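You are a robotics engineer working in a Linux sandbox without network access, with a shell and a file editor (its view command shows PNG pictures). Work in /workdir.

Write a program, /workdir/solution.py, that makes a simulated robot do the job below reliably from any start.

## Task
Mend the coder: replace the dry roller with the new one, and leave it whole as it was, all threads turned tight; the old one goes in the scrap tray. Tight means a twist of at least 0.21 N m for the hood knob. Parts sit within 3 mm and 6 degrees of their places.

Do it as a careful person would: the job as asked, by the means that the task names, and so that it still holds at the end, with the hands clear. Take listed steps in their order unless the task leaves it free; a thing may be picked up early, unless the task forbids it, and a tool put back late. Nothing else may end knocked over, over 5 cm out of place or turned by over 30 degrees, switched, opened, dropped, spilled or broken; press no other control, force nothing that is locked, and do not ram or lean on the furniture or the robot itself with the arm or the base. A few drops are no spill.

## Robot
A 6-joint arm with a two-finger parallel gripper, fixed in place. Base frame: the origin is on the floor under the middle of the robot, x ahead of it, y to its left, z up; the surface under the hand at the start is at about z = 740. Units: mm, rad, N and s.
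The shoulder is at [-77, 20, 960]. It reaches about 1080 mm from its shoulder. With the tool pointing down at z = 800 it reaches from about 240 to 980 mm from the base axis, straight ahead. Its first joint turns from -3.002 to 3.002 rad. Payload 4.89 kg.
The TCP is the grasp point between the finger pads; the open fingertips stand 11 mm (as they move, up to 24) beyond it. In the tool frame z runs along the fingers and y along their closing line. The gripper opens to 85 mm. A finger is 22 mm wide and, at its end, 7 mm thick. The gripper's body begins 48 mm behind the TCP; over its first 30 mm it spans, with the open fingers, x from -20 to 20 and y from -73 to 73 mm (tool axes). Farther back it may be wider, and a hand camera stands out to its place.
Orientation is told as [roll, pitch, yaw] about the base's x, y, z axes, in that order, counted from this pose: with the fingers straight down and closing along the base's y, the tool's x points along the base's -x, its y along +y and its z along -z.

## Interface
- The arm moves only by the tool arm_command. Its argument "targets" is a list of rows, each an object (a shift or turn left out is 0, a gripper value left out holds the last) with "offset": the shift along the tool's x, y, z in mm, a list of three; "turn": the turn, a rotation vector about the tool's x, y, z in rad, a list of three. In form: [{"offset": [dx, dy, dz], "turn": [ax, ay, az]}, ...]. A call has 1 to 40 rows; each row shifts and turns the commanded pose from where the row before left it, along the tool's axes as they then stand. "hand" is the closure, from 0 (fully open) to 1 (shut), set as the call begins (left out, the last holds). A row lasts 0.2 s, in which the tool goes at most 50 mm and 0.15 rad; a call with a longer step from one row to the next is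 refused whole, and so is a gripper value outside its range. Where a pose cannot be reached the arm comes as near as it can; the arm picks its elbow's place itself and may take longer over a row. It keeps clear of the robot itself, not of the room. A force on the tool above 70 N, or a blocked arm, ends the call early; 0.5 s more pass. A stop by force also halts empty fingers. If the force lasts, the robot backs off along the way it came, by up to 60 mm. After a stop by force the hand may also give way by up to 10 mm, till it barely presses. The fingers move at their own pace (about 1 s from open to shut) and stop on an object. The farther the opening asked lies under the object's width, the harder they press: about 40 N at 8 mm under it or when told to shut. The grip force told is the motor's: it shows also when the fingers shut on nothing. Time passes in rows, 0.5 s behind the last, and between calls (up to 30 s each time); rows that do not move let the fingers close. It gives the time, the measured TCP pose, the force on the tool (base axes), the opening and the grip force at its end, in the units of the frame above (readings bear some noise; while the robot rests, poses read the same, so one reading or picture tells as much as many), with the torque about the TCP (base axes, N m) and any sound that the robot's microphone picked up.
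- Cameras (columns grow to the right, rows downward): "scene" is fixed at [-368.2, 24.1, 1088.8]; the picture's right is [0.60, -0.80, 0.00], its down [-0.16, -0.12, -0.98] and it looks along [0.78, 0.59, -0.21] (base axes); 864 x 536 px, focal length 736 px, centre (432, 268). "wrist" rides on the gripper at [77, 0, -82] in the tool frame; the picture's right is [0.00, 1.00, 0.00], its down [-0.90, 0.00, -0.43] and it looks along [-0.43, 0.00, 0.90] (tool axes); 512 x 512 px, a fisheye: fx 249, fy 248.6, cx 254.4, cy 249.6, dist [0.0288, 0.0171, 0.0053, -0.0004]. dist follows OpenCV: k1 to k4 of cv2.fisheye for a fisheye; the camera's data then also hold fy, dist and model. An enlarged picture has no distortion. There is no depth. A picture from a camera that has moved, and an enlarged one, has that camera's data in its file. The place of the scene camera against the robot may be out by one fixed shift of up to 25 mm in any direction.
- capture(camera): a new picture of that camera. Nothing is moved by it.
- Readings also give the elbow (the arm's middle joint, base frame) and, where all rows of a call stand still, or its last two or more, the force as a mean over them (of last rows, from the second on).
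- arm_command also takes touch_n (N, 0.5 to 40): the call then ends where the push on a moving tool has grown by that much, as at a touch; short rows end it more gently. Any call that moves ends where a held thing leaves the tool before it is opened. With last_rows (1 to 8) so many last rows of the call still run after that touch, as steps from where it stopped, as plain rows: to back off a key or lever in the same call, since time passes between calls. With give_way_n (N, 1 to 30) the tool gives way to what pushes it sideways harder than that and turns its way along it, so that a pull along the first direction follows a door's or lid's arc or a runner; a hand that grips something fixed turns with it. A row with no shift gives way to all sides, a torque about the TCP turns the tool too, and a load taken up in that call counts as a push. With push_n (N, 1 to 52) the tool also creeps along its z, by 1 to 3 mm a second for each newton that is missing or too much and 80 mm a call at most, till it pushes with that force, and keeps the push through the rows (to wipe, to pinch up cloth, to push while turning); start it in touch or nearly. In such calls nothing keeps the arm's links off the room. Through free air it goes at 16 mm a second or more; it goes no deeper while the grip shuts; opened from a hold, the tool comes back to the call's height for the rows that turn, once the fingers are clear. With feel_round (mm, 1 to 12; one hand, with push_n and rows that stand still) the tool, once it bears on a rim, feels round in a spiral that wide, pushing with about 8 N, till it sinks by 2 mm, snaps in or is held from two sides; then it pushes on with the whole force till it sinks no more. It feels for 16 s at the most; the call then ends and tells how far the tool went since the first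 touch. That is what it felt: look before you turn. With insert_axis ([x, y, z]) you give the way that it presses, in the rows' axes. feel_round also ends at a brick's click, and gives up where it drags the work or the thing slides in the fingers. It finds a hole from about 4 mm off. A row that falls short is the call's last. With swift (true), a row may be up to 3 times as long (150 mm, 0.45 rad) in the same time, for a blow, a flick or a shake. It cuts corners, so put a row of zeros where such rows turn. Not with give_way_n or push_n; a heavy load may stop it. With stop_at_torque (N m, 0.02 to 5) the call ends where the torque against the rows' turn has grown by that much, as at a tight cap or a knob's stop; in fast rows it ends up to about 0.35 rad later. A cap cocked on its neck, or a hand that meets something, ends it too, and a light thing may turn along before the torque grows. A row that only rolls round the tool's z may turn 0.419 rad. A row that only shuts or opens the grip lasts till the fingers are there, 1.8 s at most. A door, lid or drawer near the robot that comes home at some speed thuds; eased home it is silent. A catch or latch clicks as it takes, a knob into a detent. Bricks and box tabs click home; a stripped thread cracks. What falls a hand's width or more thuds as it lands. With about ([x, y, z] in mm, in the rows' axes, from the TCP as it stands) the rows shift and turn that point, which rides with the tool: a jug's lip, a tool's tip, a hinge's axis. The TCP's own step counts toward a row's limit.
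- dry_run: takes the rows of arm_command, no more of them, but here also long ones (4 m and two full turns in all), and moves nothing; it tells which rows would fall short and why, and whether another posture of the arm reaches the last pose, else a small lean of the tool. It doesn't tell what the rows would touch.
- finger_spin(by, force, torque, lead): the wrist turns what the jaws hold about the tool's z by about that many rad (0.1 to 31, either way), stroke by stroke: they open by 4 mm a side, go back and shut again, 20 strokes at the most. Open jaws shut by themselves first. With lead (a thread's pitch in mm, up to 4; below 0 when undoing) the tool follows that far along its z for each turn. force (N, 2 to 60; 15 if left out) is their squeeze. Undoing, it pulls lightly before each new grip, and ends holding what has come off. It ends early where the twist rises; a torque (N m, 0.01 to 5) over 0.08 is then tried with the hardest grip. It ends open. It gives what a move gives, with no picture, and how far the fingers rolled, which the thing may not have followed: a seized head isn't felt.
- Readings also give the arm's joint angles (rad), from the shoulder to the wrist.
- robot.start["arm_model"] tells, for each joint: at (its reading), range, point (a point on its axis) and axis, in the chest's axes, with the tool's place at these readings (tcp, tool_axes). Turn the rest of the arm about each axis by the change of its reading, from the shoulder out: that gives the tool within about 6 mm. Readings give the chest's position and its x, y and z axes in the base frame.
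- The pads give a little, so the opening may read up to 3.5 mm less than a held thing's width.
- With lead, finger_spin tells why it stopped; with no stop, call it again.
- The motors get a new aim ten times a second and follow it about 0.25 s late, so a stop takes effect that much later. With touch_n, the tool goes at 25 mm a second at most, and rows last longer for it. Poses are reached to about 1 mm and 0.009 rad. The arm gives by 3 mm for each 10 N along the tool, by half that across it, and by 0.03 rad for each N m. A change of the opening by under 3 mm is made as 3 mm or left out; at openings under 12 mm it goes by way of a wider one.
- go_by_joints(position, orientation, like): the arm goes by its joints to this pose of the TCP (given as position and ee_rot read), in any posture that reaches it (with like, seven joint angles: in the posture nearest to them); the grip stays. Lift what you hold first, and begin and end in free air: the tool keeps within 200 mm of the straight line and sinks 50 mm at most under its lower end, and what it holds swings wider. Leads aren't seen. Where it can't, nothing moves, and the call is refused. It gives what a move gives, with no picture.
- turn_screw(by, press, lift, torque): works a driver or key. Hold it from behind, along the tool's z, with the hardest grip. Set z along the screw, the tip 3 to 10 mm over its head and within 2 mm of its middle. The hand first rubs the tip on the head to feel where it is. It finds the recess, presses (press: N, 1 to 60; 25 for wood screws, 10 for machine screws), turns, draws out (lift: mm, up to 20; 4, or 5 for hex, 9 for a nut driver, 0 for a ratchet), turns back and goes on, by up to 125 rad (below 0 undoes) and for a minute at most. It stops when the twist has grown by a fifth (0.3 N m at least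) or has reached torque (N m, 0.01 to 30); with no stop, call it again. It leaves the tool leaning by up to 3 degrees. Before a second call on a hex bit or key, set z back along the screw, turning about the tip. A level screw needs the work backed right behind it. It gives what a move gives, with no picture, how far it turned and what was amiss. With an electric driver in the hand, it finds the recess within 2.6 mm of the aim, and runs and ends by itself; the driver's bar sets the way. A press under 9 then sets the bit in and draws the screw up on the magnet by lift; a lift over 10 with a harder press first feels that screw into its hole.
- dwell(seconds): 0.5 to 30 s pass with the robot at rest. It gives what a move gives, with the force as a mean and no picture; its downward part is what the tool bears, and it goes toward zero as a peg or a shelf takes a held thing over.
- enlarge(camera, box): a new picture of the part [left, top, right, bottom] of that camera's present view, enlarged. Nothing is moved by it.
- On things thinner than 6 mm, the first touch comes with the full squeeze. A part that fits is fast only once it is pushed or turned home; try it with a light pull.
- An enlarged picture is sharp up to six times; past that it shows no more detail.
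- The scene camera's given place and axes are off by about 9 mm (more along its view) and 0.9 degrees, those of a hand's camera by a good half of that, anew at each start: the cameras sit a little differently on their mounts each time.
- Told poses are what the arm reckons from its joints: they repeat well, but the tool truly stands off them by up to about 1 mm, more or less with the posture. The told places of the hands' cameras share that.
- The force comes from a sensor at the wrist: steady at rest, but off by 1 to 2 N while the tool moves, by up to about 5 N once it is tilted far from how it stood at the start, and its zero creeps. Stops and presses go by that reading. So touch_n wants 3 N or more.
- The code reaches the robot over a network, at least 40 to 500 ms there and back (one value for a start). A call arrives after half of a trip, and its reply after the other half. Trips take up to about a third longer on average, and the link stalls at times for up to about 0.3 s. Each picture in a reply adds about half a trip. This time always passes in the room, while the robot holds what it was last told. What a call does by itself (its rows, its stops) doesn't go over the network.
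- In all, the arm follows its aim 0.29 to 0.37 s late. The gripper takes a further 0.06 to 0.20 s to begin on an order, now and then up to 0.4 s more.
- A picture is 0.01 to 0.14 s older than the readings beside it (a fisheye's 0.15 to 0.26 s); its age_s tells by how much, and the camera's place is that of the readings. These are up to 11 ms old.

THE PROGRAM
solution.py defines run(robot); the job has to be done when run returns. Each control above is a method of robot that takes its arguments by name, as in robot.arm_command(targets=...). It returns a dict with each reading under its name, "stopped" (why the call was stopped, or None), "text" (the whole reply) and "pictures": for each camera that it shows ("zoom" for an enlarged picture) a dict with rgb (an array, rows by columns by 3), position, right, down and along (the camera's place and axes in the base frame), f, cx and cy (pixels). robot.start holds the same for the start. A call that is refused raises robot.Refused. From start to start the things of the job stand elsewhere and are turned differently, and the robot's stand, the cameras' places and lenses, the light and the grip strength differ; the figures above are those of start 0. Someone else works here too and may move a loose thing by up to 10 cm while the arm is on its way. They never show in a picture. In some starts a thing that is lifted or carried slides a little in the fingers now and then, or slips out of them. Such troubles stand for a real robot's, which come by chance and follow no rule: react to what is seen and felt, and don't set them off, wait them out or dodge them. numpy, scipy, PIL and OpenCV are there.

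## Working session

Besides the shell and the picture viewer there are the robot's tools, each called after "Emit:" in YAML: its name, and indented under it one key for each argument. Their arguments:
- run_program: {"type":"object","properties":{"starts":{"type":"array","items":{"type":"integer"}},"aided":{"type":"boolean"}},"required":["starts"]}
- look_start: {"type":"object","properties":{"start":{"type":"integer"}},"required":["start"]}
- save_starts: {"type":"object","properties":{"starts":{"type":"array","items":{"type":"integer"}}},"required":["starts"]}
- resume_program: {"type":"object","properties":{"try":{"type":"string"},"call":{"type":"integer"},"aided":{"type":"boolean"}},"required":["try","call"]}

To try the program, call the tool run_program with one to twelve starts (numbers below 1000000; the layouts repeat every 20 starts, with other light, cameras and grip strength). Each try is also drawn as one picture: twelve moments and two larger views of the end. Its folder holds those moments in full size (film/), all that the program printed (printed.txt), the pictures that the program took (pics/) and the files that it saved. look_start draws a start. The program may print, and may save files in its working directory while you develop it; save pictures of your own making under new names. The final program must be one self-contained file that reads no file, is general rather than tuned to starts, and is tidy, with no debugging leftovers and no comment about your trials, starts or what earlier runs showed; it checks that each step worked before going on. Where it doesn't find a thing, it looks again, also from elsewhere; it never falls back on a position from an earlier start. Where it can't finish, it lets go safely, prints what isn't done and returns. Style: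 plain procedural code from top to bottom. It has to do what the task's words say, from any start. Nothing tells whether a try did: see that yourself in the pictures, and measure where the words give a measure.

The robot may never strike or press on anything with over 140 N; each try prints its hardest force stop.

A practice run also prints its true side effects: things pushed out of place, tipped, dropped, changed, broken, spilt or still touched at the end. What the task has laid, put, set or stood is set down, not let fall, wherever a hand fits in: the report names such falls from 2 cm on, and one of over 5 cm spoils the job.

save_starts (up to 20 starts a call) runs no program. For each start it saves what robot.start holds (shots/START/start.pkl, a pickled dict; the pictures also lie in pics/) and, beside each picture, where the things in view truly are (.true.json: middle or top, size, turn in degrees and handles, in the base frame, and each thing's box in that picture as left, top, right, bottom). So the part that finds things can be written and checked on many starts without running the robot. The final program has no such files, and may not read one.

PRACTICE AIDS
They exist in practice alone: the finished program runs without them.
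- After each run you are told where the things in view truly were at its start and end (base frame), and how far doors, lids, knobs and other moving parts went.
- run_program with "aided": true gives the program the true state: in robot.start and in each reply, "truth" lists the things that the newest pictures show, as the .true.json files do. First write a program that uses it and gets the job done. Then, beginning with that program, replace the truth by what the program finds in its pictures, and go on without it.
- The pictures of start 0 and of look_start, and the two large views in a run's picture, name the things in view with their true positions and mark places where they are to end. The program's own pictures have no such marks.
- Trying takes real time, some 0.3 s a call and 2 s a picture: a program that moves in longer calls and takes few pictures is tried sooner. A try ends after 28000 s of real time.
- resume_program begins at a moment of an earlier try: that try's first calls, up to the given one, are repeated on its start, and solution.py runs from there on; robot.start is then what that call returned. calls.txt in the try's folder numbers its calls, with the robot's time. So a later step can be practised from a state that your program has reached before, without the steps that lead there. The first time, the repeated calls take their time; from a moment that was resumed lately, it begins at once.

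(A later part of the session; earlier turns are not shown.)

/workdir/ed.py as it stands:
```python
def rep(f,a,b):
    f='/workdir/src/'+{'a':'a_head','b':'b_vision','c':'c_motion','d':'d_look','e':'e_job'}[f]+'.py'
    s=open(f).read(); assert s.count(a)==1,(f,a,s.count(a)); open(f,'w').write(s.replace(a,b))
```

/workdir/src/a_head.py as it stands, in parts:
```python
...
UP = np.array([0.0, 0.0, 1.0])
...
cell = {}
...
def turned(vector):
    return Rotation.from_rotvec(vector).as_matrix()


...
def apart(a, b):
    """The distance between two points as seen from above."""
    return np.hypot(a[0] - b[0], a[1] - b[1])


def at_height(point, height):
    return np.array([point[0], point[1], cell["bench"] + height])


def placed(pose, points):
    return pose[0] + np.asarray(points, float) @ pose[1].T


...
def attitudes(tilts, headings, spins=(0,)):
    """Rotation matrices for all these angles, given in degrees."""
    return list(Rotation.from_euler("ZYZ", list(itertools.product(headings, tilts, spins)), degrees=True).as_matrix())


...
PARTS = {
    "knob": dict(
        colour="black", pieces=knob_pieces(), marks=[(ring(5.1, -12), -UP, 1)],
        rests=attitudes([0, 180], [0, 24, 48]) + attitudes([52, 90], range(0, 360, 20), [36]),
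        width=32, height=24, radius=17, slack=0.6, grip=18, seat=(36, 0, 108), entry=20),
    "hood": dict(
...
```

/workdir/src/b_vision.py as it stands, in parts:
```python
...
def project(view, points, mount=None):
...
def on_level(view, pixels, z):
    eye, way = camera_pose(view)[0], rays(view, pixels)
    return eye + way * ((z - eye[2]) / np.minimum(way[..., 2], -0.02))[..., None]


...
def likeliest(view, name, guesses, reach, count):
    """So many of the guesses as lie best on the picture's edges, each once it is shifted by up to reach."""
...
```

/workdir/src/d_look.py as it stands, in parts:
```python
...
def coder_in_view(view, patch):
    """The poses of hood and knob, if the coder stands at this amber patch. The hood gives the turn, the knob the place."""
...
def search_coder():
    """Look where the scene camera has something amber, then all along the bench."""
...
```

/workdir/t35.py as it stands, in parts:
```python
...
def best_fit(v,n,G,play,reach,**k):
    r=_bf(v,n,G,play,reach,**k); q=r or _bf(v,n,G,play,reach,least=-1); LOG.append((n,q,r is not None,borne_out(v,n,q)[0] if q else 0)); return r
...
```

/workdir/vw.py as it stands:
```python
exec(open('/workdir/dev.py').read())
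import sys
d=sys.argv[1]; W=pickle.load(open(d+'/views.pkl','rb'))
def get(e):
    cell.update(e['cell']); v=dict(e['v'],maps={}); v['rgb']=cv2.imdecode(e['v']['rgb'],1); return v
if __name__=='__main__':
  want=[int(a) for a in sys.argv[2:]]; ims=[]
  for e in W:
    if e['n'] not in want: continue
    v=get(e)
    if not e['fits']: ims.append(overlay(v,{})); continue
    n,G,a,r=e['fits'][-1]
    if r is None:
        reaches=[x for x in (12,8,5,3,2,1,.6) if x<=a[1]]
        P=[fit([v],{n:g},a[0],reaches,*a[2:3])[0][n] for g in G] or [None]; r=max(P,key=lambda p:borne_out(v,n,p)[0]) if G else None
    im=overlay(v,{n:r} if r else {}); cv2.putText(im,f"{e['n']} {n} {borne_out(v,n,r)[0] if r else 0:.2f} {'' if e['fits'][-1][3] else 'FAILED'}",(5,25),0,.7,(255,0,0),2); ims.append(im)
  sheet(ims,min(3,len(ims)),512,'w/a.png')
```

```bash
cd /workdir; cat src/d_look.py
```

```text
# ---------------------------------------------------------------- looking

def wide_view():
    return as_view(cell["robot"].capture(camera="wrist")["pictures"]["wrist"], cell["reading"])


def close_view(point, radius):
    """An enlarged picture of what lies round a point, or the whole one if that takes up most of it."""
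    first, hand = cell["first view"], hand_pose()
    lens = dict(first, position=placed(hand, local(first["tool"], first["position"])),
                axes=hand[1] @ first["tool"][1].T @ first["axes"])
    middle, size = project(lens, point), np.array(first["rgb"].shape[1::-1])
    half = max(40, lens["f"] * radius / np.linalg.norm(point - lens["position"]))
    if half > 130 or np.linalg.norm(middle - size / 2) + half > size.min() / 2:
        return wide_view()
    box = [int(edge) for edge in np.concatenate([middle - half, middle + half])]
    return as_view(cell["robot"].enlarge(camera="wrist", box=box)["pictures"]["zoom"], cell["reading"])


def twins(name, pose):
    """The pose, and those that are easily taken for it: upside down, or with the lobes between."""
    turns = {"knob": [UP * 0.42, UP * -0.42, [np.pi, 0, 0]], "cap": [[np.pi, 0, 0]]}.get(name, [])
    return [pose] + [(pose[0], pose[1] @ turned(turn)) for turn in turns]


def seen_again(name, pose, least=GOOD_FIT):
    """The part's pose if it still is about where it was, else None. On its seat, less of it has to show."""
    view = close_view(pose[0], PARTS[name]["radius"] + 25)
    level, loose = (4, 4, 0.2, 0.002, 0.002, 0.15), (4, 4, 4, 0.1, 0.1, 0.15)
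    for play, share in ((level, 0.75), (loose, 0.75), (level, 0.4 if on_seat(name, pose) else least)):
        found = best_fit(view, name, twins(name, pose), play, 5, least=share)
        if found:
            return found
    return None


def resting_poses(view, name, patch, ways, levels):
    """Poses of a part that shows as this patch and lies in one of these ways on one of these levels over the bench."""
    pixel = project(view, patch)
    return [(on_level(view, pixel, cell["bench"] + level - underside(name, (np.zeros(3), axes))), axes)
            for axes in ways for level in levels]


def on_leaflet(view, name, spot):
    """Whether a patch is a drawing: behind the coder, not in the tray and with little bare bench round it."""
    if local(cell["coder"], spot)[1] < 90 or ("tray" in cell["seen"] and in_tray(spot, cell["seen"]["tray"])):
        return False
    around = project(view, at_height(spot, 0) + ring(PARTS[name]["radius"] + 35, 0))
    return sampled(bare_bench(view).astype(np.uint8), around[None]).sum() <= 0.4 * usable(view, around).sum()


def spots_of(name):
    """Where the part may lie, the nearest to its last place first. In the shade the dry roller can pass for the new."""
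    view = wide_view()
    spots = [spot for spot in patches(view, name, cell["bench"] + 0.7 * PARTS[name]["height"])
             if not on_leaflet(view, name, spot)]
    if name == "new roller":
        spots = [spot for spot in spots if apart(spot, cell["seen"]["dry roller"][0]) > 20]
    return sorted(spots, key=lambda spot: apart(spot, cell["seen"].get(name, cell["coder"])[0]))


def sighted(name):
    """The part's pose as the camera finds it from here, else None. A tipped hood is always made out afresh."""
    part, last = PARTS[name], cell["seen"].get(name)
    found = last and (name != "hood" or tilt(last) < 0.3) and seen_again(name, last)
    if found:
        return found
    spots, views, reach = spots_of(name), [], 4 + part["radius"] / 7
    for spot in spots[:8]:
        views.append(close_view(spot, part["radius"] + 35))
        guesses = likeliest(views[-1], name, resting_poses(views[-1], name, spot, part["rests"], [0]), 25, 16)
        found = best_fit(views[-1], name, guesses, (8, 8, 0.2, 0.002, 0.002, 0.3), reach, least=0.75)
        if found:
            return found
    for spot, view in zip(spots[:4], views):
        levels = [0, 36, 76, 96] if apart(spot, cell["coder"][0]) < 150 else [0]
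        guesses = resting_poses(view, name, spot, part["rests"] + part.get("leans", []), levels)
        found = best_fit(view, name, likeliest(view, name, guesses, 25, 40), (8, 8, 8, 0.3, 0.3, 0.3), reach)
        if found:
            return found
    return None


def hood_from_all_sides(pose):
    """The hood's pose by three slanting views. It is clear and nearly a plain box, so that one view can mislead."""
    views = []
    for yaw in cell["facing"] + np.array([-1.3, 1.3, 0]):
        hover(pose[0] - turned(UP * yaw) @ [50, 0, 0], yaw=yaw)
        views.append(close_view(pose[0], 90))
    turns = Rotation.from_euler("XZ", list(itertools.product(range(0, 360, 90), (0, 180))), degrees=True).as_matrix()
    poses = [fit(views, {"hood": (pose[0], pose[1] @ turn)}, (5, 5, 5, 0.1, 0.1, 0.15), (8, 5, 3, 2, 1, 0.6))[0]["hood"]
             for turn in turns]
    hover(pose[0])
    return max(poses, key=lambda found: sum(max(borne_out(view, "hood", found)[1], -300) for view in views))


def locate(name):
    """Look for a part where it last was, then from above all round the coder. Ends over it."""
    around = [(0, -60), (220, -60), (-220, -60), (-280, -280), (0, -280), (280, -280), (320, 60), (-320, 60)]
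    lookouts = [(placed(cell["coder"], [x, y, 0]), SURVEY_HEIGHT) for x, y in around]
    last = cell["seen"].get(name)
    if last:
        lookouts.insert(0, (last[0], TRAVEL_HEIGHT))
    for point, height in lookouts:
        hover(point, height, **({} if cell["held"] else {"hand": 0.0}))
        pose = sighted(name)
        if pose and (height > TRAVEL_HEIGHT or apart(pose[0], point) > 20):
            cell["seen"][name] = pose
            hover(pose[0])
            pose = sighted(name)
        if pose and name == "hood" and (cell["attempt"] or not last or apart(pose[0], last[0]) > 10):
            pose = hood_from_all_sides(pose)
        if pose:
            cell["seen"][name] = pose
            return pose
        cell["seen"].pop(name, None)
    raise RuntimeError(f"the {name} is nowhere to be seen")


def check_hold():
    """Measure how the part sits in the fingers. Tells whether the picture showed it."""
    name, (middle, axes), tool = cell["held"], held_pose(), hand_pose()[1]
    view = close_view(middle, PARTS[name]["radius"] + 25)
    spin = 0.2 if name == "knob" else 0.01
    found = best_fit(view, name, twins(name, (middle, axes)), (3, 1, 4, 0.002, 0.02, spin), 5, tool, 0.7)
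    if not found:
        guesses = [guess for x, z, swing in itertools.product(range(-10, 11, 5), range(-15, 16, 5), (0, -0.2, 0.2, -0.4, 0.4))
                   for guess in twins(name, (middle + tool @ [x, 0, z], turned(tool[:, 1] * swing) @ axes))]
        guesses = [(middle, axes)] + likeliest(view, name, guesses, 0, 12)
        found = best_fit(view, name, guesses, (5, 1, 5, 0.002, 0.1, spin), 5, tool, 0.6)
    if found:
        hold(name, found)
    return bool(found)


def bench_room(name=None, pose=None):
    """A grid of points on the bench, and how far each is from anything but bare bench and this part."""
    view = wide_view()
    bare = bare_bench(view)
    if name:
        halo = 12 * view["f"] / np.linalg.norm(pose[0] - view["position"])
        bare = bare | (cv2.dilate(drawn(view, name, pose)[0], disc(halo)) > 0)
    grid, bare = from_above(view, bare, cell["bench"])
    bare = cv2.morphologyEx(bare, cv2.MORPH_CLOSE, disc(2))
    return grid, 2 * (cv2.distanceTransform(bare, cv2.DIST_L2, 5) - cv2.distanceTransform(1 - bare, cv2.DIST_L2, 5))


def crowding(hand, opening):
    """How near the fingers, the gripper's body, the camera and the wrist would come to other things."""
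    (grid, room), side = cell["room"], opening / 2
    points = placed(hand, np.vstack([
        block((-11, 11), (-side - 5, side + 5), (20,)), block((0,), (-side - 25, side + 25), (-20,)),
        block((-20, 20), (-73, 73), (-55,)), block((70, 100), (-15, 15), (-65,)), block((-40, 40), (0,), (-150, -240, -330))]))
    gaps = sampled(room, ((points - grid[0, 0]) / 2)[None, :, 1::-1])[0]
    crowded = np.exp(-(np.maximum(gaps, -40) + 0.4 * (points[:, 2] - cell["bench"])) / 15).sum()
    points = placed(hand, np.vstack([
        block((-11, 0, 11), (-side - 8, -side, side, side + 8), (finger_reach(opening), 0)),
        block((-14, 0, 14), (-side - 30, -side - 15, side + 15, side + 30), (-25,)),
        block((-20, 0, 20), np.linspace(-73, 73, 15), (-48,)), block(np.linspace(30, 100, 8), np.linspace(-20, 20, 5), (-62,))]))
    hooded = "hood" in cell["seen"] and on_seat("hood", cell["seen"]["hood"])
    nearest = gap(points, cell["coder"], [BASE, MOTOR, WHEEL_AND_SPINDLE, STUD] + [SEATED_HOOD] * int(hooded))
    if "tray" in cell["seen"]:
        nearest = min(nearest, gap(points, cell["seen"]["tray"], TRAY_WALLS))
    return crowded + np.clip(8 - nearest, 0, 20) ** 2 / 8


def coder_in_view(view, patch):
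    """The poses of hood and knob, if the coder stands at this amber patch. The hood gives the turn, the knob the place."""
    play, up_to_knob = (10, 10, 10, 0.002, 0.002, 0.3), np.subtract(PARTS["knob"]["seat"], PARTS["hood"]["seat"])
    guesses = [(at_height(patch, PARTS["hood"]["seat"][2]), axes) for axes in attitudes([0], range(0, 360, 10))]
    hood = best_fit(view, "hood", likeliest(view, "hood", guesses, 35, 6), play, 8, least=0.5)
    for axes in ([hood[1], hood[1] @ turned(UP * np.pi)] if hood else []):
        pixel = project(view, placed((hood[0], axes), up_to_knob))
        guesses = [(on_level(view, pixel, cell["bench"] + PARTS["knob"]["seat"][2] + higher), spun)
                   for higher in (-12, 0, 12) for spun in attitudes([0], range(0, 72, 12))]
        knob = best_fit(view, "knob", likeliest(view, "knob", guesses, 14, 4), play, 3, least=0.75)
        if knob:
            return {"hood": (knob[0] - axes @ up_to_knob, axes), "knob": knob}
    return None


def search_coder():
    """Look where the scene camera has something amber, then all along the bench."""
    scene = as_view(cell["robot"].capture(camera="scene")["pictures"]["scene"])
    _, _, stats, middles = cv2.connectedComponentsWithStats(coloured(scene, "amber").astype(np.uint8))
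    largest = np.argsort(-stats[1:, cv2.CC_STAT_AREA])[:2]
    lookouts = [on_level(scene, middles[1 + label], cell["bench"] + 66) for label in largest]
    lookouts = [point for point in lookouts if 350 < apart(point, cell["pivot"]) < 1100]
    lookouts += [cell["pivot"] + turned(UP * angle) @ [650, 0, 0] for angle in (1.4, 0.9, 0.45, 0, -0.45, -0.9, -1.4)]
    for point in lookouts:
        outward = unit((point - cell["pivot"]) * [1, 1, 0])
        hover(point - 70 * outward, SURVEY_HEIGHT, heading(outward), hand=0.0)
        view = wide_view()
        cell["white"] = bench_colour(view)
        for patch in patches(view, "hood", cell["bench"] + 96):
            for yaw in heading(patch - cell["pivot"]) + np.array([0, 0.8, -0.8]):
                hover(patch, SURVEY_HEIGHT, yaw)
                poses = coder_in_view(close_view(patch, 130), patch)
                if poses:
                    return poses
    raise RuntimeError("the coder is nowhere to be seen")


def measure_coder():
    """Find the coder, and from three views of it and a touch, its place and the camera's place on its mount."""
    cell["mount"] = np.zeros(6)
    (middle, axes), views = search_coder()["hood"], []
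    for yaw in heading(axes[:, 0]) + np.array([np.pi, 0, np.pi / 2]):
        hover(middle + turned(UP * yaw) @ [40, 0, 0], yaw=yaw)
        views.append(close_view(middle + 30 * UP, 85))
    near, far = coder_in_view(views[0], middle), coder_in_view(views[1], middle)
    if not near or not far:
        raise RuntimeError("the coder is not made out from close by")
    poses = {name: (at_height((near[name][0] + far[name][0]) / 2, PARTS[name]["seat"][2]), near[name][1]) for name in near}
    cell["mount"][:3] = (poses["hood"][0] - near["hood"][0]) @ views[0]["axes"]
    for touched in (False, True):
        poses = {name: (at_height(pose[0], PARTS[name]["seat"][2]), turned(UP * heading(pose[1][:, 0])))
                 for name, pose in poses.items()}
        poses, cell["mount"] = fit(views, poses, (5, 5, 1e-4, 1e-4, 1e-4, 0.1), (5, 3, 3, 2, 1, 1, 0.6),
                                   mount_play=(6, 6, 6, 0.012, 0.012, 0.012))
        if min(np.mean([borne_out(view, name, poses[name])[0] for view in views]) for name in poses) < GOOD_FIT:
            raise RuntimeError("the views of the coder do not agree")
        if not touched:
            cell["bench"] = felt_top("knob", poses["knob"]) - PARTS["knob"]["seat"][2] - PARTS["knob"]["height"] / 2
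    axes = poses["hood"][1]
    origins = [poses[name][0] - axes @ PARTS[name]["seat"] for name in poses]
    cell["coder"], cell["facing"] = (np.mean(origins, axis=0), axes), heading(axes[:, 1])
    cell["seen"] = {name: seat_pose(name) for name in ("hood", "cap", "dry roller")} | {"knob": poses["knob"]}
```

```bash
cd /workdir; cat src/e_job.py
```

```text
# ---------------------------------------------------------------- handling parts

def open_width(span):
    """The opening that goes round something so wide. Every third attempt leaves less air, for tight places."""
    return min(85, span + (14 if cell["attempt"] % 3 == 2 else 24))


def fingertips(axes, span):
    """How far the fingertips reach below the TCP as they close on something that wide."""
    side = open_width(span) / 2 + 7
    return -(block((-11, 11), (-side, side), (finger_reach(span),)) @ axes.T)[:, 2].min()


def grip_point(name, pose, axes):
    """The TCP's place to grip a part: the part no deeper than the pads, the fingertips short of what it rests on."""
    x, _, z = local((pose[0], axes), corners_of(name, pose)).T
    point = pose[0] - max(PARTS[name]["grip"], -z[np.abs(x) < 20].min() - 18) * axes[:, 2]
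    lowest = point[2] - fingertips(axes, breadth(name, pose, axes[:, 1]))
    return point + axes[:, 2] * max(0, underside(name, pose) + 2 - lowest) / axes[2, 2]


def upright_lean(name, axes):
    """The lean that sets a part upright which has these axes in the tool's frame.

    A hood held crosswise is stood on end, from where the next grip can right it.
    """
    if name == "dry roller" or (crosswise(axes) and name != "hood"):
        return 0.0
    x, _, z = FINGERS_DOWN @ axes[:, 0 if crosswise(axes) else 2]
    lean = -np.arctan2(x, z)
    lean = (lean + 1.2) % np.pi - 1.2 if name == "new roller" or crosswise(axes) else (lean + 2.4) % (2 * np.pi) - 2.4
    return lean if abs(lean) > 0.025 else 0.0


def seat_yaw(name):
    """The yaw at which the fingers pass the print wheel and the stud; it is reversed with each new attempt."""
    return cell["facing"] if name == "knob" else heading(cell["coder"][1][:, 0]) + np.pi * (cell["attempt"] % 2)


def closing_lines(name, pose):
    """The directions in which the fingers can close squarely on a part."""
    if name == "hood":
        lines = [line for line in pose[1].T[1:] if abs(line[2]) < 0.75]
    elif np.sin(tilt(pose)) > 0.15:
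        lines = [unit(np.cross(UP, pose[1][:, 2]))] + ([pose[1][:, 2]] if np.sin(tilt(pose)) > 0.95 else [])
    else:
        lines = list(ring(1, 0, 48)[:24] @ cell["coder"][1].T)
    return lines + [-line for line in lines]


def choose_grip(name, pose):
    """The hand's angles to take a part: in reach, clear of other things, and fit to set it upright."""
    if on_seat(name, pose):
        return seat_yaw(name), 0
    options = []
    for line, lean in itertools.product(closing_lines(name, pose), (0, -0.3, -0.55, 0.3)):
        yaw, roll = heading(line) - np.pi / 2, np.arcsin(line[2])
        axes = tool_axes(yaw, lean, roll)
        point, held = grip_point(name, pose, axes), axes.T @ pose[1]
        needed = upright_lean(name, held)
        cost = crowding((point, axes), open_width(breadth(name, pose, line)))
        cost += strain(point, yaw) + 0.05 * abs(wrapped(yaw - cell["facing"])) + 2 * abs(lean) + 2 * abs(roll)
        cost += 5 * abs(needed - np.clip(needed, *LEAN_RANGE)) + 6 * (crosswise(held) and name != "dry roller")
        cost += sum(5 for other in cell["in vain"] if abs(wrapped(yaw - other)) < 0.2)
        options.append((cost, (yaw, lean, roll), point, point - 70 * axes[:, 2]))
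    for _, angles, point, before in sorted(options, key=lambda option: option[0]):
        if in_reach([aloft(before), before, point, aloft(point)], angles):
            cell["in vain"].append(angles[0])
            return angles
    raise RuntimeError(f"the {name} is out of reach")


def straddle(name, pose):
    """Bring the open fingers down round a part, looking at it on the way. Gives its pose."""
    cell["room"] = bench_room(name, pose)
    angles = choose_grip(name, pose)
    axes = tool_axes(*angles)
    cell["span"] = breadth(name, pose, axes[:, 1])
    move(aloft(grip_point(name, pose, axes) - 70 * axes[:, 2]), angles, hand=closure(open_width(cell["span"])))
    for back in (70, 35, 0):
        if move(grip_point(name, pose, axes) - back * axes[:, 2], angles, longest=10, touch_n=4):
            raise RuntimeError(f"the hand touched something on its way to the {name}")
        found = seen_again(name, pose, 0.45)
        cell["seen"][name] = found or pose
        if not found or abs((found[0] - hand_pose()[0]) @ axes[:, 1]) > 7 or found[1][:, 2] @ pose[1][:, 2] < 0.9:
            raise RuntimeError(f"the {name} does not lie as it did")
        if abs(angles[1]) < 0.4 or np.linalg.norm(found[0] - pose[0]) > 6:
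            pose = found
    return pose


def spin_knob(way, **options):
    """Turn the knob on its stud until finger_spin names a reason to stop. Gives that reply."""
    seat, start = seat_pose("knob")[0], hand_pose()[0][2]
    turns = 0
    for _ in range(7):
        reply = command("finger_spin", by=25 * way, force=20, lead=THREAD_PITCH * way, **options)
        cell["aim"] = hand_pose()
        if reply["stopped"] or "stopped:" in reply["text"]:
            return reply
        turns += float(reply["fingers rolled"]) / (2 * np.pi)
        lift = np.clip(start - turns * THREAD_PITCH - seat[2] - PARTS["knob"]["grip"], 0, THREAD_LENGTH)
        move(seat + UP * (PARTS["knob"]["grip"] + lift), (hand_angles()[0], 0))
    raise RuntimeError("the knob turns without end")


def take(name, pose):
    """Grip a part and lift it; the knob is first turned off its stud."""
    pose = straddle(name, pose)
    if name == "knob" and on_seat(name, pose):
        depth = hand_pose()[0][2] - pose[0][2]
        spin_knob(-1)
        pose = hand_pose()[0] - UP * depth, hand_pose()[1] @ FINGERS_DOWN @ turned(UP * np.pi / 2)
    else:
        set_fingers(cell["span"] - 8)
    if abs(cell["reading"]["gripper_width"] - cell["span"]) > 4:
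        set_fingers(open_width(cell["span"]))
        raise RuntimeError(f"the fingers did not close on the {name}")
    hold(name, pose)
    cell["in vain"] = []
    cell["set down"].discard(name)
    move(cell["aim"][0] + 20 * UP, longest=5)
    rise()


def release():
    cell["set down"].add(cell["held"])
    cell["held"] = None
    set_fingers(open_width(cell["span"]))
    rise()


def resting_hand(point, height, yaw):
    """The TCP's place and the angles that rest the held part, as upright as they can, at that height over the bench."""
    name, (middle, held) = cell["held"], cell["hold"]
    angles = yaw, np.clip(upright_lean(name, held), *LEAN_RANGE)
    axes = tool_axes(*angles)
    below = max(-underside(name, (axes @ middle, axes @ held)), fingertips(axes, cell["span"]))
    return at_height(point - axes @ middle, height + below), angles


def lower_onto(point, height, yaw):
    """Set the held part down on something at that height over the bench."""
    name = cell["held"]
    rest, angles = resting_hand(point, height, yaw)
    move(aloft(rest), angles)
    for clear in (25, -8, -25):
        check_hold()
        rest, angles = resting_hand(point, height, yaw)
        if move(rest + clear * UP, angles, longest=10, touch_n=4):
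            break
    else:
        raise RuntimeError(f"the {name} came to no rest")
    check_hold()
    middle, axes = held_pose()
    if min(hand_pose()[0][2] - rest[2], underside(name, (middle, axes)) - cell["bench"] - height) > 12:
        raise RuntimeError(f"something is in the way of the {name}")
    if abs(axes[2, 2]) > 0.9:
        axes = swung(axes, UP)
    cell["seen"][name] = at_height(middle, height - underside(name, (np.zeros(3), axes))), axes
    release()


def park():
    """Set the held part down on a bare spot, best before the coder. A second try looks at the bench from higher up."""
    name = cell["held"]
    if not cell["room"]:
        hover(placed(cell["coder"], [0, -60, 0]), SURVEY_HEIGHT)
        cell["room"] = bench_room()
    check_hold()
    grid, room = cell["room"]
    x, y, _ = np.moveaxis(local(cell["coder"], grid), -1, 0)
    stretch = np.maximum(apart(np.moveaxis(grid, -1, 0), cell["pivot"]) - 720, 0)
    spare = room - PARTS[name]["radius"]
    cost = np.hypot(x, y) + stretch + 3 * np.maximum(y + 100, 0) + 6 * np.maximum(70 - spare, 0) + 1e4 * (spare < 22)
    best = np.unravel_index(cost.argmin(), cost.shape)
    options = []
    for turn in np.radians(np.arange(-165, 181, 15)):
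        rest, angles = resting_hand(grid[best], 0, hand_angles()[0] + turn)
        crowded = crowding((rest, tool_axes(*angles)), open_width(cell["span"]))
        options.append((crowded + strain(rest, angles[0]) + 0.1 * abs(turn), angles, rest))
    cell["room"] = None
    if spare[best] < 22:
        raise RuntimeError(f"there is no room on the bench for the {name}")
    for _, angles, rest in sorted(options, key=lambda option: option[0]):
        if in_reach([aloft(rest), rest], angles):
            return lower_onto(grid[best], 0, angles[0])
    raise RuntimeError(f"the arm does not reach the free spot for the {name}")


def seating_pose(name):
    """The TCP's place and the hand's angles that put the held part on its seat."""
    if not check_hold():
        raise RuntimeError(f"the picture does not show how the {name} sits in the fingers")
    part, (middle, axes) = PARTS[name], cell["hold"]
    lean = upright_lean(name, axes)
    overlap = finger_reach(cell["span"]) - middle[2] + part["height"] / 2
    if crosswise(axes) or abs(lean) > 0.15 or abs(middle[0]) > max(8, part["radius"] / 4) \
            or not 4 < overlap < part["height"] + 0.5:
        raise RuntimeError(f"the {name} needs a new grip")
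    yaw = seat_yaw(name)
    if name == "hood":
        yaw = heading(cell["coder"][1][:, 0]) - heading(tool_axes(0, lean) @ axes[:, 0])
    rest = seat_pose(name)[0] + UP * (THREAD_LENGTH if name == "knob" else 0)
    return rest - tool_axes(yaw, lean) @ middle, (yaw, lean)


def seat(name):
    """Lower the held part onto its seat, feeling round for it if need be, and let go once it is down."""
    entry = UP * PARTS[name]["entry"]
    goal, angles = seating_pose(name)
    move(aloft(goal), angles)
    for _ in range(3):
        for _ in range(3):
            move(goal + entry, angles, longest=20)
            goal, angles = seating_pose(name)
            if apart(hand_pose()[0], goal) < 0.8:
                break
        move(goal + entry, angles)
        move(goal - 5 * UP, angles, longest=10, touch_n=5)
        if hand_pose()[0][2] > goal[2] + 1.8:
            command("arm_command", targets=[STILL] * 5, push_n=12, feel_round=5)
            cell["aim"] = hand_pose()
        if hand_pose()[0][2] < goal[2] + (4 if name == "hood" else 2.5):
            cell["held"] = None
            set_fingers(open_width(cell["span"]))
            return
        move(cell["aim"][0] * [1, 1, 0] + UP * (goal + entry)[2], longest=10)
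    raise RuntimeError(f"the {name} does not go onto its seat")


# ---------------------------------------------------------------- the steps of the job

def take_off(name):
    pose = locate(name)
    x, y, _ = local(cell["coder"], pose[0])
    if abs(x) < 110 + PARTS[name]["radius"] and abs(y) < 55 + PARTS[name]["radius"]:
        take(name, pose)
        park()


def scrap(name):
    """Set a part down in the scrap tray, and see that it lies there. One that fell in is set down again if it can be."""
    for last in (False, True):
        tray, pose = locate("tray"), locate(name)
        if in_tray(pose[0], tray) and (name in cell["set down"] or cell["attempt"] > 6):
            return
        if last:
            raise RuntimeError(f"the {name} does not lie in the tray")
        take(name, pose)
        tray = locate("tray")
        across = heading(tray[1][:, 1])
        lower_onto(tray[0], 4, across if np.cos(across - cell["facing"]) > 0 else across + np.pi)


def tighten_knob():
    """Screw the knob down from where it stands on the stud."""
    move(seat_pose("knob")[0] + UP * (PARTS["knob"]["grip"] + THREAD_LENGTH), (cell["facing"], 0))
    if "rose to the torque" not in spin_knob(1, torque=TIGHT)["text"]:
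        raise RuntimeError("the knob did not come tight")


def put_on(name):
    """Put a part on its seat, and check by eye and by touch that it is home."""
    take(name, locate(name))
    seat(name)
    if name == "knob":
        tighten_knob()
    rise()
    hover(seat_pose(name)[0], yaw=hand_angles()[0], hand=0.0)
    cell["seen"][name] = seat_pose(name)
    pose = sighted(name)
    if not pose or not on_seat(name, pose):
        raise RuntimeError(f"the {name} is not on its seat")
    cell["seen"][name] = pose
    if "roller" not in name:
        high = felt_top(name, pose, 12 if name == "cap" else 4) - seat_pose(name)[0][2] - PARTS[name]["height"] / 2
        if high > 1.5:
            raise RuntimeError(f"the {name} stands {high:.1f} mm too high")


def persist(step, *arguments):
    """Try a step till it works, each time with an empty hand. Tells whether it did."""
    for cell["attempt"] in range(ATTEMPTS):
        try:
            rise()
            if cell["held"]:
                park()
            step(*arguments)
            return True
        except (RuntimeError, cell["robot"].Refused) as mishap:
            print(f"Trying again: {mishap}.")
    return False


def hands_clear():
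    """Leave the hand open and high. What could not be parked is lowered where it is."""
    if cell["held"]:
        move(at_height(cell["aim"][0], 20), longest=10, touch_n=4)
        release()
    rise()
    set_fingers(85)


def run(robot):
    start = robot.start
    chest = np.array(start["chest position"], float), np.array(start["chest axes"], float).T
    cell.update({"robot": robot, "reading": start, "bench": 740.0, "mount": np.zeros(6), "held": None, "seen": {},
                 "room": None, "in vain": [], "set down": set(), "pivot": placed(chest, start["arm_model"]["point"][0]),
                 "first view": as_view(start["pictures"]["wrist"], start)})
    cell["aim"] = hand_pose()
    steps = [("find the coder", measure_coder),
             ("unscrew the knob", take_off, "knob"),
             ("lift the hood off", take_off, "hood"),
             ("pull the cap off", take_off, "cap"),
             ("put the dry roller into the scrap tray", scrap, "dry roller"),
             ("put the new roller on", put_on, "new roller"),
             ("press the cap on", put_on, "cap"),
             ("put the hood on", put_on, "hood"),
             ("screw the knob tight", put_on, "knob")]
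    while steps and persist(*steps[0][1:]):
        steps.pop(0)
    persist(rise)
    try:
        hands_clear()
    except (RuntimeError, robot.Refused) as mishap:
        print(f"The hand may not be clear: {mishap}.")
    print("Not done: " + "; ".join(step[0] for step in steps) + "." if steps else "The coder is mended.")
```

```bash
cd /workdir; cat t33.py; echo ------; cat e17.py; echo ------; cat e18.py; echo -----; cat harness.py; echo ----; cat drop.py; cat ed.py; ls runs
```

```text
import sys,glob; A=sys.argv[1:]; sys.argv=['','runs/020_start13']
exec(open('vw.py').read().split("if __name__")[0]); exec(open('src/c_motion.py').read()); exec(open('src/d_look.py').read())
import re
from multiprocessing import Pool
def one(d):
    rng=np.random.default_rng(int(d.split('start')[1])); out=[]
    W=pickle.load(open(d+'/views.pkl','rb'))
    M=[e['cell']['mount'] for e in W if e['cell'].get('coder')][0]
    E=[e for e in W if not e['cell'].get('coder') and e['fits'] and e['fits'][0][0]=='hood']
    for e in E[:1]+E[-2:]:
        t=[t for t in e['truth'] if t['name']==TN['hood']][0]; c=np.array(t['centre'])
        for rep in range(2):
            v=get(e); cell.pop('coder',None); cell['mount']=np.zeros(6); cell['bench']=740.
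            err=np.append(rng.normal(0,[3.5,3.5,7]),rng.normal(0,.006,3))
            v['position'],v['axes']=camera_pose(v,M+err)
            r=coder_in_view(v,c+np.append(rng.normal(0,8,2),30))
            ok=r is not None and r['hood'][1][:,0]@turned(UP*np.radians(t['yaw']))[:,0]>.99
            if ok:
                vt=dict(v); vt['position'],vt['axes']=camera_pose(get(e),M); cell['mount']=np.zeros(6)
                tp=c,turned(UP*np.radians(t['yaw'])); k=block((-56,56),(-28,28),(30,))
                miss=np.abs(project(v,placed(r['hood'],k))-project(vt,placed(tp,k))).max()*np.linalg.norm(c-v['position'])/v['f']
            out.append((d[5:],e['n'],err[:3].round().tolist(),'none' if r is None else 'flip' if not ok else 'off' if miss>3.5 else 'ok'))
    return out
R=sum(Pool(8).map(one,sorted(glob.glob('runs/02[2478]_*'))),[])
from collections import Counter
print(Counter(r[3] for r in R)); print([r for r in R if r[3]!='ok'][:14])
------
from ed import rep
s=open('src/d_look.py').read()
a=s.index('def coder_in_view('); b=s.index('def search_coder(')
rep('d',s[a:b],'''def coder_in_view(view, patch):
    """The poses of hood and knob, if the coder stands at this amber patch."""
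    guesses = []
    for higher in (0, -10, 10, -20, 20):
        middle = at_height(patch, PARTS["hood"]["seat"][2] + higher)
        guesses += likeliest(view, "hood", [(middle, axes) for axes in attitudes([0], range(0, 180, 6))], 35, 2)
    hood = best_fit(view, "hood", guesses, (10, 10, 10, 0.002, 0.002, 0.3), 8, least=0.55)
    for axes in ([hood[1], hood[1] @ turned(UP * np.pi)] if hood else []):
        middle = placed((hood[0], axes), np.subtract(PARTS["knob"]["seat"], PARTS["hood"]["seat"]))
        knob = best_fit(view, "knob", twins("knob", (middle, axes)), (4, 4, 4, 0.002, 0.002, 0.3), 5)
        if knob:
            return {"hood": (hood[0], axes), "knob": knob}
    return None


''')
------
from ed import rep
s=open('src/d_look.py').read()
a=s.index('def coder_in_view('); b=s.index('def search_coder(')
rep('d',s[a:b],'''def coder_in_view(view, patch):
    """The poses of hood and knob, if the coder stands at this amber patch. The hood gives the turn, the knob the place."""
    play, up_to_knob = (10, 10, 10, 0.002, 0.002, 0.3), np.subtract(PARTS["knob"]["seat"], PARTS["hood"]["seat"])
    guesses = [(at_height(patch, PARTS["hood"]["seat"][2]), axes) for axes in attitudes([0], range(0, 360, 10))]
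    hood = best_fit(view, "hood", likeliest(view, "hood", guesses, 35, 6), play, 8, least=0.5)
    for axes in ([hood[1], hood[1] @ turned(UP * np.pi)] if hood else []):
        pixel = project(view, placed((hood[0], axes), up_to_knob))
        guesses = [(on_level(view, pixel, cell["bench"] + PARTS["knob"]["seat"][2] + higher), spun)
                   for higher in (-12, 0, 12) for spun in attitudes([0], range(0, 72, 12))]
        knob = best_fit(view, "knob", likeliest(view, "knob", guesses, 14, 4), play, 3, least=0.75)
        if knob:
            return {"hood": (knob[0] - axes @ up_to_knob, axes), "knob": knob}
    return None


''')
-----


# ======== development harness
import sys,time,pickle,io,warnings; warnings.filterwarnings('ignore',message='Gimbal')
_run=run
TN={'knob':'hood knob','hood':'amber hood','cap':'red retaining cap','dry roller':'dry roller','new roller':'new roller','tray':'scrap tray'}
_log=None; _views=[]; _n=[0]; _tr=[None]
def _p(*a): print(*a,file=_log,flush=True)
def _f(x):
    if isinstance(x,tuple) and len(x)==2 and getattr(x[1],'shape',None)==(3,3): return f"{x[0].round(1)}{np.degrees(Rotation.from_matrix(x[1]).as_euler('ZYZ' if x[1][2,2]<.9999 else 'ZYX')).round(1)}"
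    if isinstance(x,dict): return 'view' if 'rgb' in x else str({k:_f(v) for k,v in x.items()})
    if isinstance(x,(list,tuple)): return '['+','.join(_f(v) for v in x[:3])+']'
    if isinstance(x,(float,np.floating)): return f'{x:.2f}'
    if isinstance(x,np.ndarray): return str(x.round(2)) if x.size<7 else 'arr'
    return str(x)
class _R:
    def __init__(s,r): s.r=r; s.start=r.start; s.Refused=r.Refused
    def __getattr__(s,name):
        def f(**kw):
            r=getattr(s.r,name)(**kw); _n[0]+=1
            if 'position' in r:
                extra=[l for l in r['text'].split('\n') if l.split(':')[0] not in ('time','position','ee_rot','ft_force','mean force','torque','gripper_width','grasp_force','joint angles','elbow','chest position','chest axes',"joints allow a turn about the tool's z of")]
                _p('     ',_n[0],name,{k:(round(v,2) if isinstance(v,float) else v) for k,v in kw.items() if k!='targets'},'t',r['time'],r['position'],r['ee_rot'],'F',r.get('mean force',r['ft_force']),'T',r['torque'],'w',r['gripper_width'],'j7',r['joint angles'][6],[e.replace('the force on the tool changed by as much as was asked; the commanded pose now lies on the row\'s line, as far along as the tool got','TOUCH')[:250] for e in extra] or '')
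            elif name=='dry_run':
                if 'would fall short' in r: _p('     ',_n[0],'dry_run short')
            else:
                _tr[0]=r.get('truth')
                _p('     ',_n[0],name,kw.get('box',''),'truth',[(t['name'][:9],t['centre'],t['yaw'],t['tilt']) for t in r.get('truth',[]) if 'centre' in t and t['name']!='leaflet'] or '')
            return r
        return f
def _trace(name):
    g=globals()[name]
    def f(*a,**k):
        if name not in('best_fit','borne_out','seen_again','check_hold','felt_top','choose_grip','seating_pose','sighted','patches'): _p(name,*[_f(x) for x in a if not callable(x)])
        t=time.time()
        try: r=g(*a,**k)
        except RuntimeError as e: _p('!!',name,e); raise
        if name=='best_fit':
            v=a[0]
            e=[e for e in _views if e['v']['rgb'] is v['rgb']][-1]
            e['fits'].append((a[1],a[2],a[3:],r))
            _p('   fit',e['n'],a[1],len(a[2]),'from',_f(a[2][0]) if a[2] else '','->',_f(r),_f(borne_out(v,a[1],r)[0]) if r else '',f'{time.time()-t:.1f}s')
        elif name=='check_hold': _p('   hold',r,cell['hold'][0].round(1),'lean',round(np.degrees(upright_lean(cell['held'],cell['hold'][1])),1))
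        elif name in('felt_top','choose_grip','seating_pose','patches'): _p('  ',name,'->',_f(r) if name!='patches' else [p.round().tolist() for p in r])
        elif name=='measure_coder': _p('   coder',_f(cell['coder']),cell['mount'].round(3))
        return r
    globals()[name]=f
for _name in 'best_fit check_hold felt_top choose_grip seating_pose patches locate take park seat lower_onto put_on take_off scrap measure_coder tighten_knob'.split(): _trace(_name)
_as_view=as_view
def as_view(picture,reading=None):
    v=_as_view(picture,reading)
    if reading is not None and 'white' in cell: _views.append(dict(n=_n[0],v={k:x for k,x in v.items() if k!='maps'},fits=[],truth=_tr[0],cell={k:cell.get(k) for k in('mount','white','bench','coder','held','hold','facing')}))
    return v
def run(robot):
    global _log
    np.set_printoptions(precision=2,suppress=True,linewidth=200)
    _log=open('log.txt','w')
    try: _run(_R(robot))
    except Exception as e:
        import traceback; _p('!! CRASH',traceback.format_exc()); print('CRASH',repr(e)[:100])
    finally:
        for e in _views: e['v']['rgb']=cv2.imencode('.jpg',e['v']['rgb'],[1,97])[1]
        pickle.dump(_views,open('views.pkl','wb'))
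----


# ======== drop test: lets go of a carried part at random
import random,os
_rnd=random.Random(os.urandom(8)); _drops=[]
DROP={'knob':.25,'hood':.25,'cap':.25,'dry roller':.3,'new roller':.25}; MAXDROPS=3
_ga=_R.__getattr__
def _ga2(s,name):
    f=_ga(s,name)
    def g(**kw):
        n=cell.get('held')
        if name=='arm_command' and n and 'touch_n' not in kw and len(_drops)<MAXDROPS and n not in _drops:
            way=sum(np.linalg.norm(t['offset']) for t in kw['targets'])
            if way>70 and _rnd.random()<DROP[n]:
                _drops.append(n); k=_rnd.randint(1,max(1,len(kw['targets'])-4)); T=kw['targets']
                f(targets=T[:k])
                f(targets=T[k:k+3],hand=closure(min(85,cell['span']+10)))
                r=f(targets=[STILL],hand=closure(cell['span']-8)); _p('!! DROPPED',n,r['position'])
                return r
        return f(**kw)
    return g
_R.__getattr__=_ga2
def rep(f,a,b):
    f='/workdir/src/'+{'a':'a_head','b':'b_vision','c':'c_motion','d':'d_look','e':'e_job'}[f]+'.py'
    s=open(f).read(); assert s.count(a)==1,(f,a,s.count(a)); open(f,'w').write(s.replace(a,b))
002_start3
003_start3
004_start3
005_start3
006_start3
007_start3
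008_start3
009_start3
010_start3
011_start3
012_start3
013_start0
013_start1
013_start2
013_start4
013_start6
013_start8
014_start10
014_start11
014_start12
014_start13
014_start14
014_start15
014_start16
014_start17
014_start18
014_start5
014_start7
014_start9
015_start0
016_start0
017_start0
018_start1
018_start10
018_start12
018_start17
018_start19
018_start7
019_start0
019_start1
019_start11
019_start13
019_start14
019_start2
019_start3
019_start4
019_start5
019_start6
019_start8
019_start9
020_start0
020_start1
020_start11
020_start13
020_start14
020_start2
020_start3
020_start4
020_start5
020_start6
020_start8
020_start9
021_start1
021_start6
022_start20
022_start22
022_start23
022_start24
022_start25
022_start27
022_start28
022_start29
022_start30
022_start31
022_start32
022_start33
023_start34
023_start35
024_start36
024_start37
024_start38
024_start39
024_start40
024_start41
024_start42
024_start43
024_start44
024_start45
024_start46
024_start48
025_start28
025_start34
025_start36
025_start38
025_start41
025_start44
026_start44
027_start50
027_start51
027_start52
027_start53
027_start54
027_start55
027_start56
027_start57
027_start58
027_start59
027_start60
027_start61
028_start62
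028_start63
028_start64
028_start65
028_start66
028_start67
028_start68
028_start69
028_start70
028_start71
028_start78
028_start79
```

```bash
cd /workdir; cat > e19.py <<'E'
from ed import rep
s=open('src/d_look.py').read()
a=s.index('def coder_in_view('); b=s.index('def search_coder(')
rep('d',s[a:b],'''def coder_in_view(view, patch):
    """The poses of hood and knob, if the coder stands at this amber patch. The knob tells the hood's ends apart."""
    play, up_to_knob = (10, 10, 10, 0.002, 0.002, 0.3), np.subtract(PARTS["knob"]["seat"], PARTS["hood"]["seat"])
    guesses = [(at_height(patch, PARTS["hood"]["seat"][2]), axes) for axes in attitudes([0], range(0, 360, 10))]
    hood = best_fit(view, "hood", likeliest(view, "hood", guesses, 35, 6), play, 8, least=0.5)
    for axes in ([hood[1], hood[1] @ turned(UP * np.pi)] if hood else []):
        pixel = project(view, placed((hood[0], axes), up_to_knob))
        guesses = [(on_level(view, pixel, cell["bench"] + PARTS["knob"]["seat"][2] + higher), spun)
                   for higher in (-12, 0, 12) for spun in attitudes([0], range(0, 72, 12))]
        knob = best_fit(view, "knob", likeliest(view, "knob", guesses, 14, 4), play, 3, least=0.75)
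        if knob:
            pixel = project(view, knob[0])
            guesses = [(on_level(view, pixel, knob[0][2] + higher) - axes @ up_to_knob, axes) for higher in (0, -6, 6, 12)]
            hood = best_fit(view, "hood", guesses + [(hood[0], axes)], play, 5, least=0.55)
            return hood and {"hood": hood, "knob": knob}
    return None


''')
E
python e19.py; time python t33.py
```

```text
Counter({'ok': 267, 'none': 20, 'off': 1})
[('024_start40', 7, [-4.0, -4.0, -5.0], 'none'), ('024_start40', 7, [-3.0, -2.0, 1.0], 'none'), ('024_start44', 7, [5.0, 0.0, 2.0], 'none'), ('024_start44', 7, [1.0, -2.0, 6.0], 'none'), ('024_start45', 7, [-2.0, -2.0, 1.0], 'none'), ('024_start45', 7, [-3.0, 2.0, -0.0], 'none'), ('027_start51', 13, [2.0, 7.0, -17.0], 'none'), ('027_start52', 7, [-3.0, 1.0, -0.0], 'none'), ('027_start52', 7, [-4.0, 2.0, -2.0], 'none'), ('027_start57', 9, [1.0, 2.0, 11.0], 'none'), ('027_start57', 9, [1.0, 3.0, -6.0], 'none'), ('027_start60', 7, [-4.0, -1.0, 6.0], 'none'), ('027_start60', 7, [-1.0, 3.0, 4.0], 'none'), ('028_start62', 7, [-4.0, -1.0, -7.0], 'off')]
real	1m12.599s
user	2m21.741s
sys	0m1.893s
```

```bash
cd /workdir; cat t25.py; python t25.py 024_start40:7 024_start44:7 024_start45:7 027_start52:7 027_start57:9 027_start60:7; for d in 024_start40 024_start44 024_start45 027_start52 027_start57 027_start60; do echo $d; grep -n "fit\|coder" runs/$d/log.txt | head -12 | cut -c1-170; done
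```

```text
import sys,glob; A=sys.argv[1:]; sys.argv=['','runs/020_start13']
exec(open('vw.py').read().split("if __name__")[0]); exec(open('src/c_motion.py').read()); exec(open('src/d_look.py').read())
ims=[]
for a in A:
    d,k=a.split(':'); e=[e for e in pickle.load(open('runs/'+d+'/views.pkl','rb')) if e['n']==int(k)][0]; v=get(e)
    if e['fits']:
        n,G,_,r=e['fits'][-1]; im=overlay(v,{n:r} if r else {})
    else:
        im=v['rgb'].copy(); b=bare_bench(v); im[b]=im[b]//2+np.array([0,100,0],np.uint8)
    cv2.putText(im,a,(5,25),0,.7,(255,0,0),2); ims.append(im)
sheet(ims,min(len(ims),3),480,'w/a.png')
024_start40
1:measure_coder
8:   fit 7 hood 6 from [254.3 712.3 806. ][-70.   0.   0.] -> None  0.1s
11:   fit 10 hood 6 from [265.7 773.  806. ][0. 0. 0.] -> None  0.2s
14:   fit 13 hood 6 from [246.3 719.1 806. ][100.   0.   0.] -> None  0.1s
17:   fit 16 hood 6 from [380.  626.7 806. ][0. 0. 0.] -> [378.6 624.2 808.7][-0.3 -0.   0. ] 0.85 0.2s
18:   fit 16 knob 4 from [414.6 624.  850.7][-0.3 -0.   0. ] -> [415.8 624.6 848.8][-17.5  -0.    0. ] 0.74 0.2s
25:   fit 19 hood 6 from [386.  612.7 806. ][180.   0.   0.] -> [384.2 614.5 809.1][179.8  -0.    0. ] 0.95 0.1s
26:   fit 19 knob 4 from [348.2 614.6 851.1][179.8  -0.    0. ] -> None  0.1s
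27:   fit 19 knob 4 from [420.2 614.3 851.1][-0.2  0.  -0. ] -> [420.3 614.5 851.6][-18.1   0.   -0. ] 1.00 0.2s
28:   fit 22 hood 6 from [386.3 628.1 806. ][0. 0. 0.] -> [384.  626.1 809.1][-0.2 -0.   0. ] 0.85 0.1s
29:   fit 22 knob 4 from [420.  626.  851.1][-0.2 -0.   0. ] -> [421.3 625.8 850.3][-18.2  -0.    0. ] 0.88 0.1s
34:   coder [384.3 620.3 740.5][-0.2  0.   0. ] [-4.55 -1.69  2.5  -0.   -0.01 -0.  ]
024_start44
1:measure_coder
8:   fit 7 hood 6 from [359.7 708.3 806. ][30.  0.  0.] -> None  0.1s
11:   fit 10 hood 6 from [375.4 702.5 806. ][40.  0.  0.] -> None  0.1s
14:   fit 13 hood 6 from [401.5 738.1 806. ][-160.    0.    0.] -> None  0.4s
17:   fit 16 hood 6 from [486.9 621.8 806. ][0. 0. 0.] -> [484.5 618.7 807. ][0.6 0.  0. ] 0.84 0.7s
18:   fit 16 knob 4 from [520.5 619.1 849. ][0.6 0.  0. ] -> [521.7 619.9 846.9][-17.1   0.    0. ] 0.88 0.4s
25:   fit 19 hood 6 from [484.5 622.6 806. ][180.   0.   0.] -> [484.7 621.9 807.3][-179.4   -0.     0. ] 0.96 0.1s
26:   fit 19 knob 4 from [448.7 621.5 849.3][-179.4   -0.     0. ] -> None  0.1s
27:   fit 19 knob 4 from [520.7 622.3 849.3][ 0.6  0.  -0. ] -> [520.8 622.5 850.2][-17.5   0.    0. ] 1.00 0.1s
28:   fit 22 hood 6 from [484.6 614.9 806. ][0. 0. 0.] -> [483.3 617.3 807.1][ 0.7 -0.   0. ] 0.86 0.1s
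29:   fit 22 knob 4 from [519.3 617.8 849.1][ 0.7 -0.   0. ] -> [520.3 617.6 848.7][-17.3  -0.    0. ] 0.93 0.2s
34:   coder [484.2 619.6 740. ][0.6 0.  0. ] [ 3.64 -1.22  1.13 -0.01 -0.01 -0.  ]
024_start45
1:measure_coder
8:   fit 7 hood 6 from [244.2 739.1 806. ][-150.    0.    0.] -> None  0.3s
11:   fit 10 hood 6 from [218.3 705.6 806. ][50.  0.  0.] -> None  0.1s
14:   fit 13 hood 6 from [190.5 715.5 806. ][30.  0.  0.] -> None  0.1s
17:   fit 16 hood 6 from [337.5 616.9 806. ][0. 0. 0.] -> [335.4 615.4 810.1][-0.5  0.  -0. ] 0.87 0.1s
18:   fit 16 knob 4 from [371.4 615.1 852.1][-0.5  0.  -0. ] -> [372.3 616.6 849.8][-18.   0.  -0.] 0.84 0.1s
25:   fit 19 hood 6 from [335.5 623.2 806. ][180.   0.   0.] -> [336.5 621.9 810.6][179.6  -0.    0. ] 0.98 0.1s
26:   fit 19 knob 4 from [300.5 622.2 852.6][179.6  -0.    0. ] -> None  0.1s
27:   fit 19 knob 4 from [372.5 621.7 852.6][-0.4  0.  -0. ] -> [372.3 621.6 853.6][-18.4   0.   -0. ] 1.00 0.1s
28:   fit 22 hood 6 from [331.6 619.3 806. ][0. 0. 0.] -> [332.  618.  809.9][-0.4  0.  -0. ] 0.86 0.1s
29:   fit 22 knob 4 from [368.  617.8 851.9][-0.4  0.  -0. ] -> [369.3 617.9 850.7][-18.3   0.   -0. ] 0.90 0.1s
34:   coder [334.4 620.  740.5][-0.4  0.   0. ] [ 1.78 -1.43  4.35 -0.01  0.    0.  ]
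027_start52
1:measure_coder
8:   fit 7 hood 6 from [231.  786.4 806. ][-70.   0.   0.] -> None  0.2s
11:   fit 10 hood 6 from [218.3 792.2 806. ][50.  0.  0.] -> None  0.1s
14:   fit 13 hood 6 from [245.4 832.9 806. ][-160.    0.    0.] -> None  0.1s
19:   fit 18 hood 6 from [378.7 858.1 806. ][0. 0. 0.] -> None  0.2s
24:   fit 23 hood 6 from [376.1 857.4 806. ][180.   0.   0.] -> None  0.2s
29:   fit 28 hood 6 from [345.3 859.9 806. ][180.   0.   0.] -> None  0.2s
32:   fit 31 hood 6 from [436.8 668.2 806. ][0. 0. 0.] -> [434.8 667.1 800.2][ 0.1  0.  -0. ] 0.86 0.2s
33:   fit 31 knob 4 from [470.8 667.2 842.2][ 0.1  0.  -0. ] -> [472.  668.6 839.3][-18.3   0.   -0. ] 0.84 0.2s
40:   fit 34 hood 6 from [434.8 671.  806. ][180.   0.   0.] -> [435.7 671.2 800.3][-179.8   -0.     0. ] 0.94 0.3s
41:   fit 34 knob 4 from [399.7 671.1 842.3][-179.8   -0.     0. ] -> None  0.2s
42:   fit 34 knob 4 from [471.7 671.3 842.3][ 0.2  0.  -0. ] -> [471.6 671.4 842.8][-17.8   0.    0. ] 1.00 0.3s
027_start57
1:measure_coder
10:   fit 9 hood 6 from [245.3 873.5 806. ][-80.   0.   0.] -> None  0.2s
15:   fit 14 hood 6 from [262.5 880.1 806. ][-70.   0.   0.] -> None  0.2s
20:   fit 19 hood 6 from [243.  881.9 806. ][-70.   0.   0.] -> None  0.1s
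23:   fit 22 hood 6 from [333. 773. 806.][0. 0. 0.] -> [333.5 770.  805.9][179.3  -0.    0. ] 0.84 0.1s
24:   fit 22 knob 4 from [297.5 770.4 847.9][179.3  -0.    0. ] -> None  0.1s
25:   fit 22 knob 4 from [369.5 769.5 847.9][-0.7  0.  -0. ] -> [370.5 770.4 845.5][-18.2   0.   -0. ] 0.87 0.2s
32:   fit 25 hood 6 from [337.2 769.9 806. ][180.   0.   0.] -> [335.1 769.4 806. ][179.4  -0.   -0. ] 0.94 0.1s
33:   fit 25 knob 4 from [299.1 769.7 848. ][179.4  -0.   -0. ] -> None  0.1s
34:   fit 25 knob 4 from [371.1 769.  848. ][-0.6  0.   0. ] -> [371.1 769.2 848.5][-18.6   0.    0. ] 1.00 0.1s
35:   fit 28 hood 6 from [333.5 773.8 806. ][0. 0. 0.] -> [334.  771.  805.7][-0.6 -0.   0. ] 0.86 0.1s
36:   fit 28 knob 4 from [370.  770.6 847.7][-0.6 -0.   0. ] -> [371.1 770.5 847.1][-18.8  -0.    0. ] 0.88 0.1s
027_start60
1:measure_coder
8:   fit 7 hood 6 from [258.3 708.  806. ][120.   0.   0.] -> None  0.1s
11:   fit 10 hood 6 from [279.7 739.5 806. ][-160.    0.    0.] -> None  0.1s
14:   fit 13 hood 6 from [260.6 750.9 806. ][-160.    0.    0.] -> None  0.1s
17:   fit 16 hood 6 from [378.3 620.9 806. ][0. 0. 0.] -> [380.8 621.  801.2][ 0.  0. -0.] 0.86 0.1s
18:   fit 16 knob 4 from [416.8 621.  843.2][ 0.  0. -0.] -> [418.5 622.2 839.5][-17.8   0.   -0. ] 0.86 0.1s
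25:   fit 19 hood 6 from [384.5 617.1 806. ][180.   0.   0.] -> [384.4 617.1 801.7][-179.9   -0.     0. ] 0.94 0.2s
26:   fit 19 knob 4 from [348.4 617.  843.7][-179.9   -0.     0. ] -> None  0.1s
27:   fit 19 knob 4 from [420.4 617.1 843.7][ 0.1  0.  -0. ] -> [420.4 617.3 843.9][-17.8   0.    0. ] 1.00 0.1s
28:   fit 22 hood 6 from [384.6 621.  806. ][0. 0. 0.] -> [383.9 621.9 801.6][-179.8   -0.     0. ] 0.85 0.2s
29:   fit 22 knob 4 from [347.9 621.8 843.6][-179.8   -0.     0. ] -> None  0.1s
30:   fit 22 knob 4 from [419.9 622.  843.6][ 0.2  0.  -0. ] -> [421.6 621.9 841.8][-17.7   0.   -0. ] 0.96 0.1s
```

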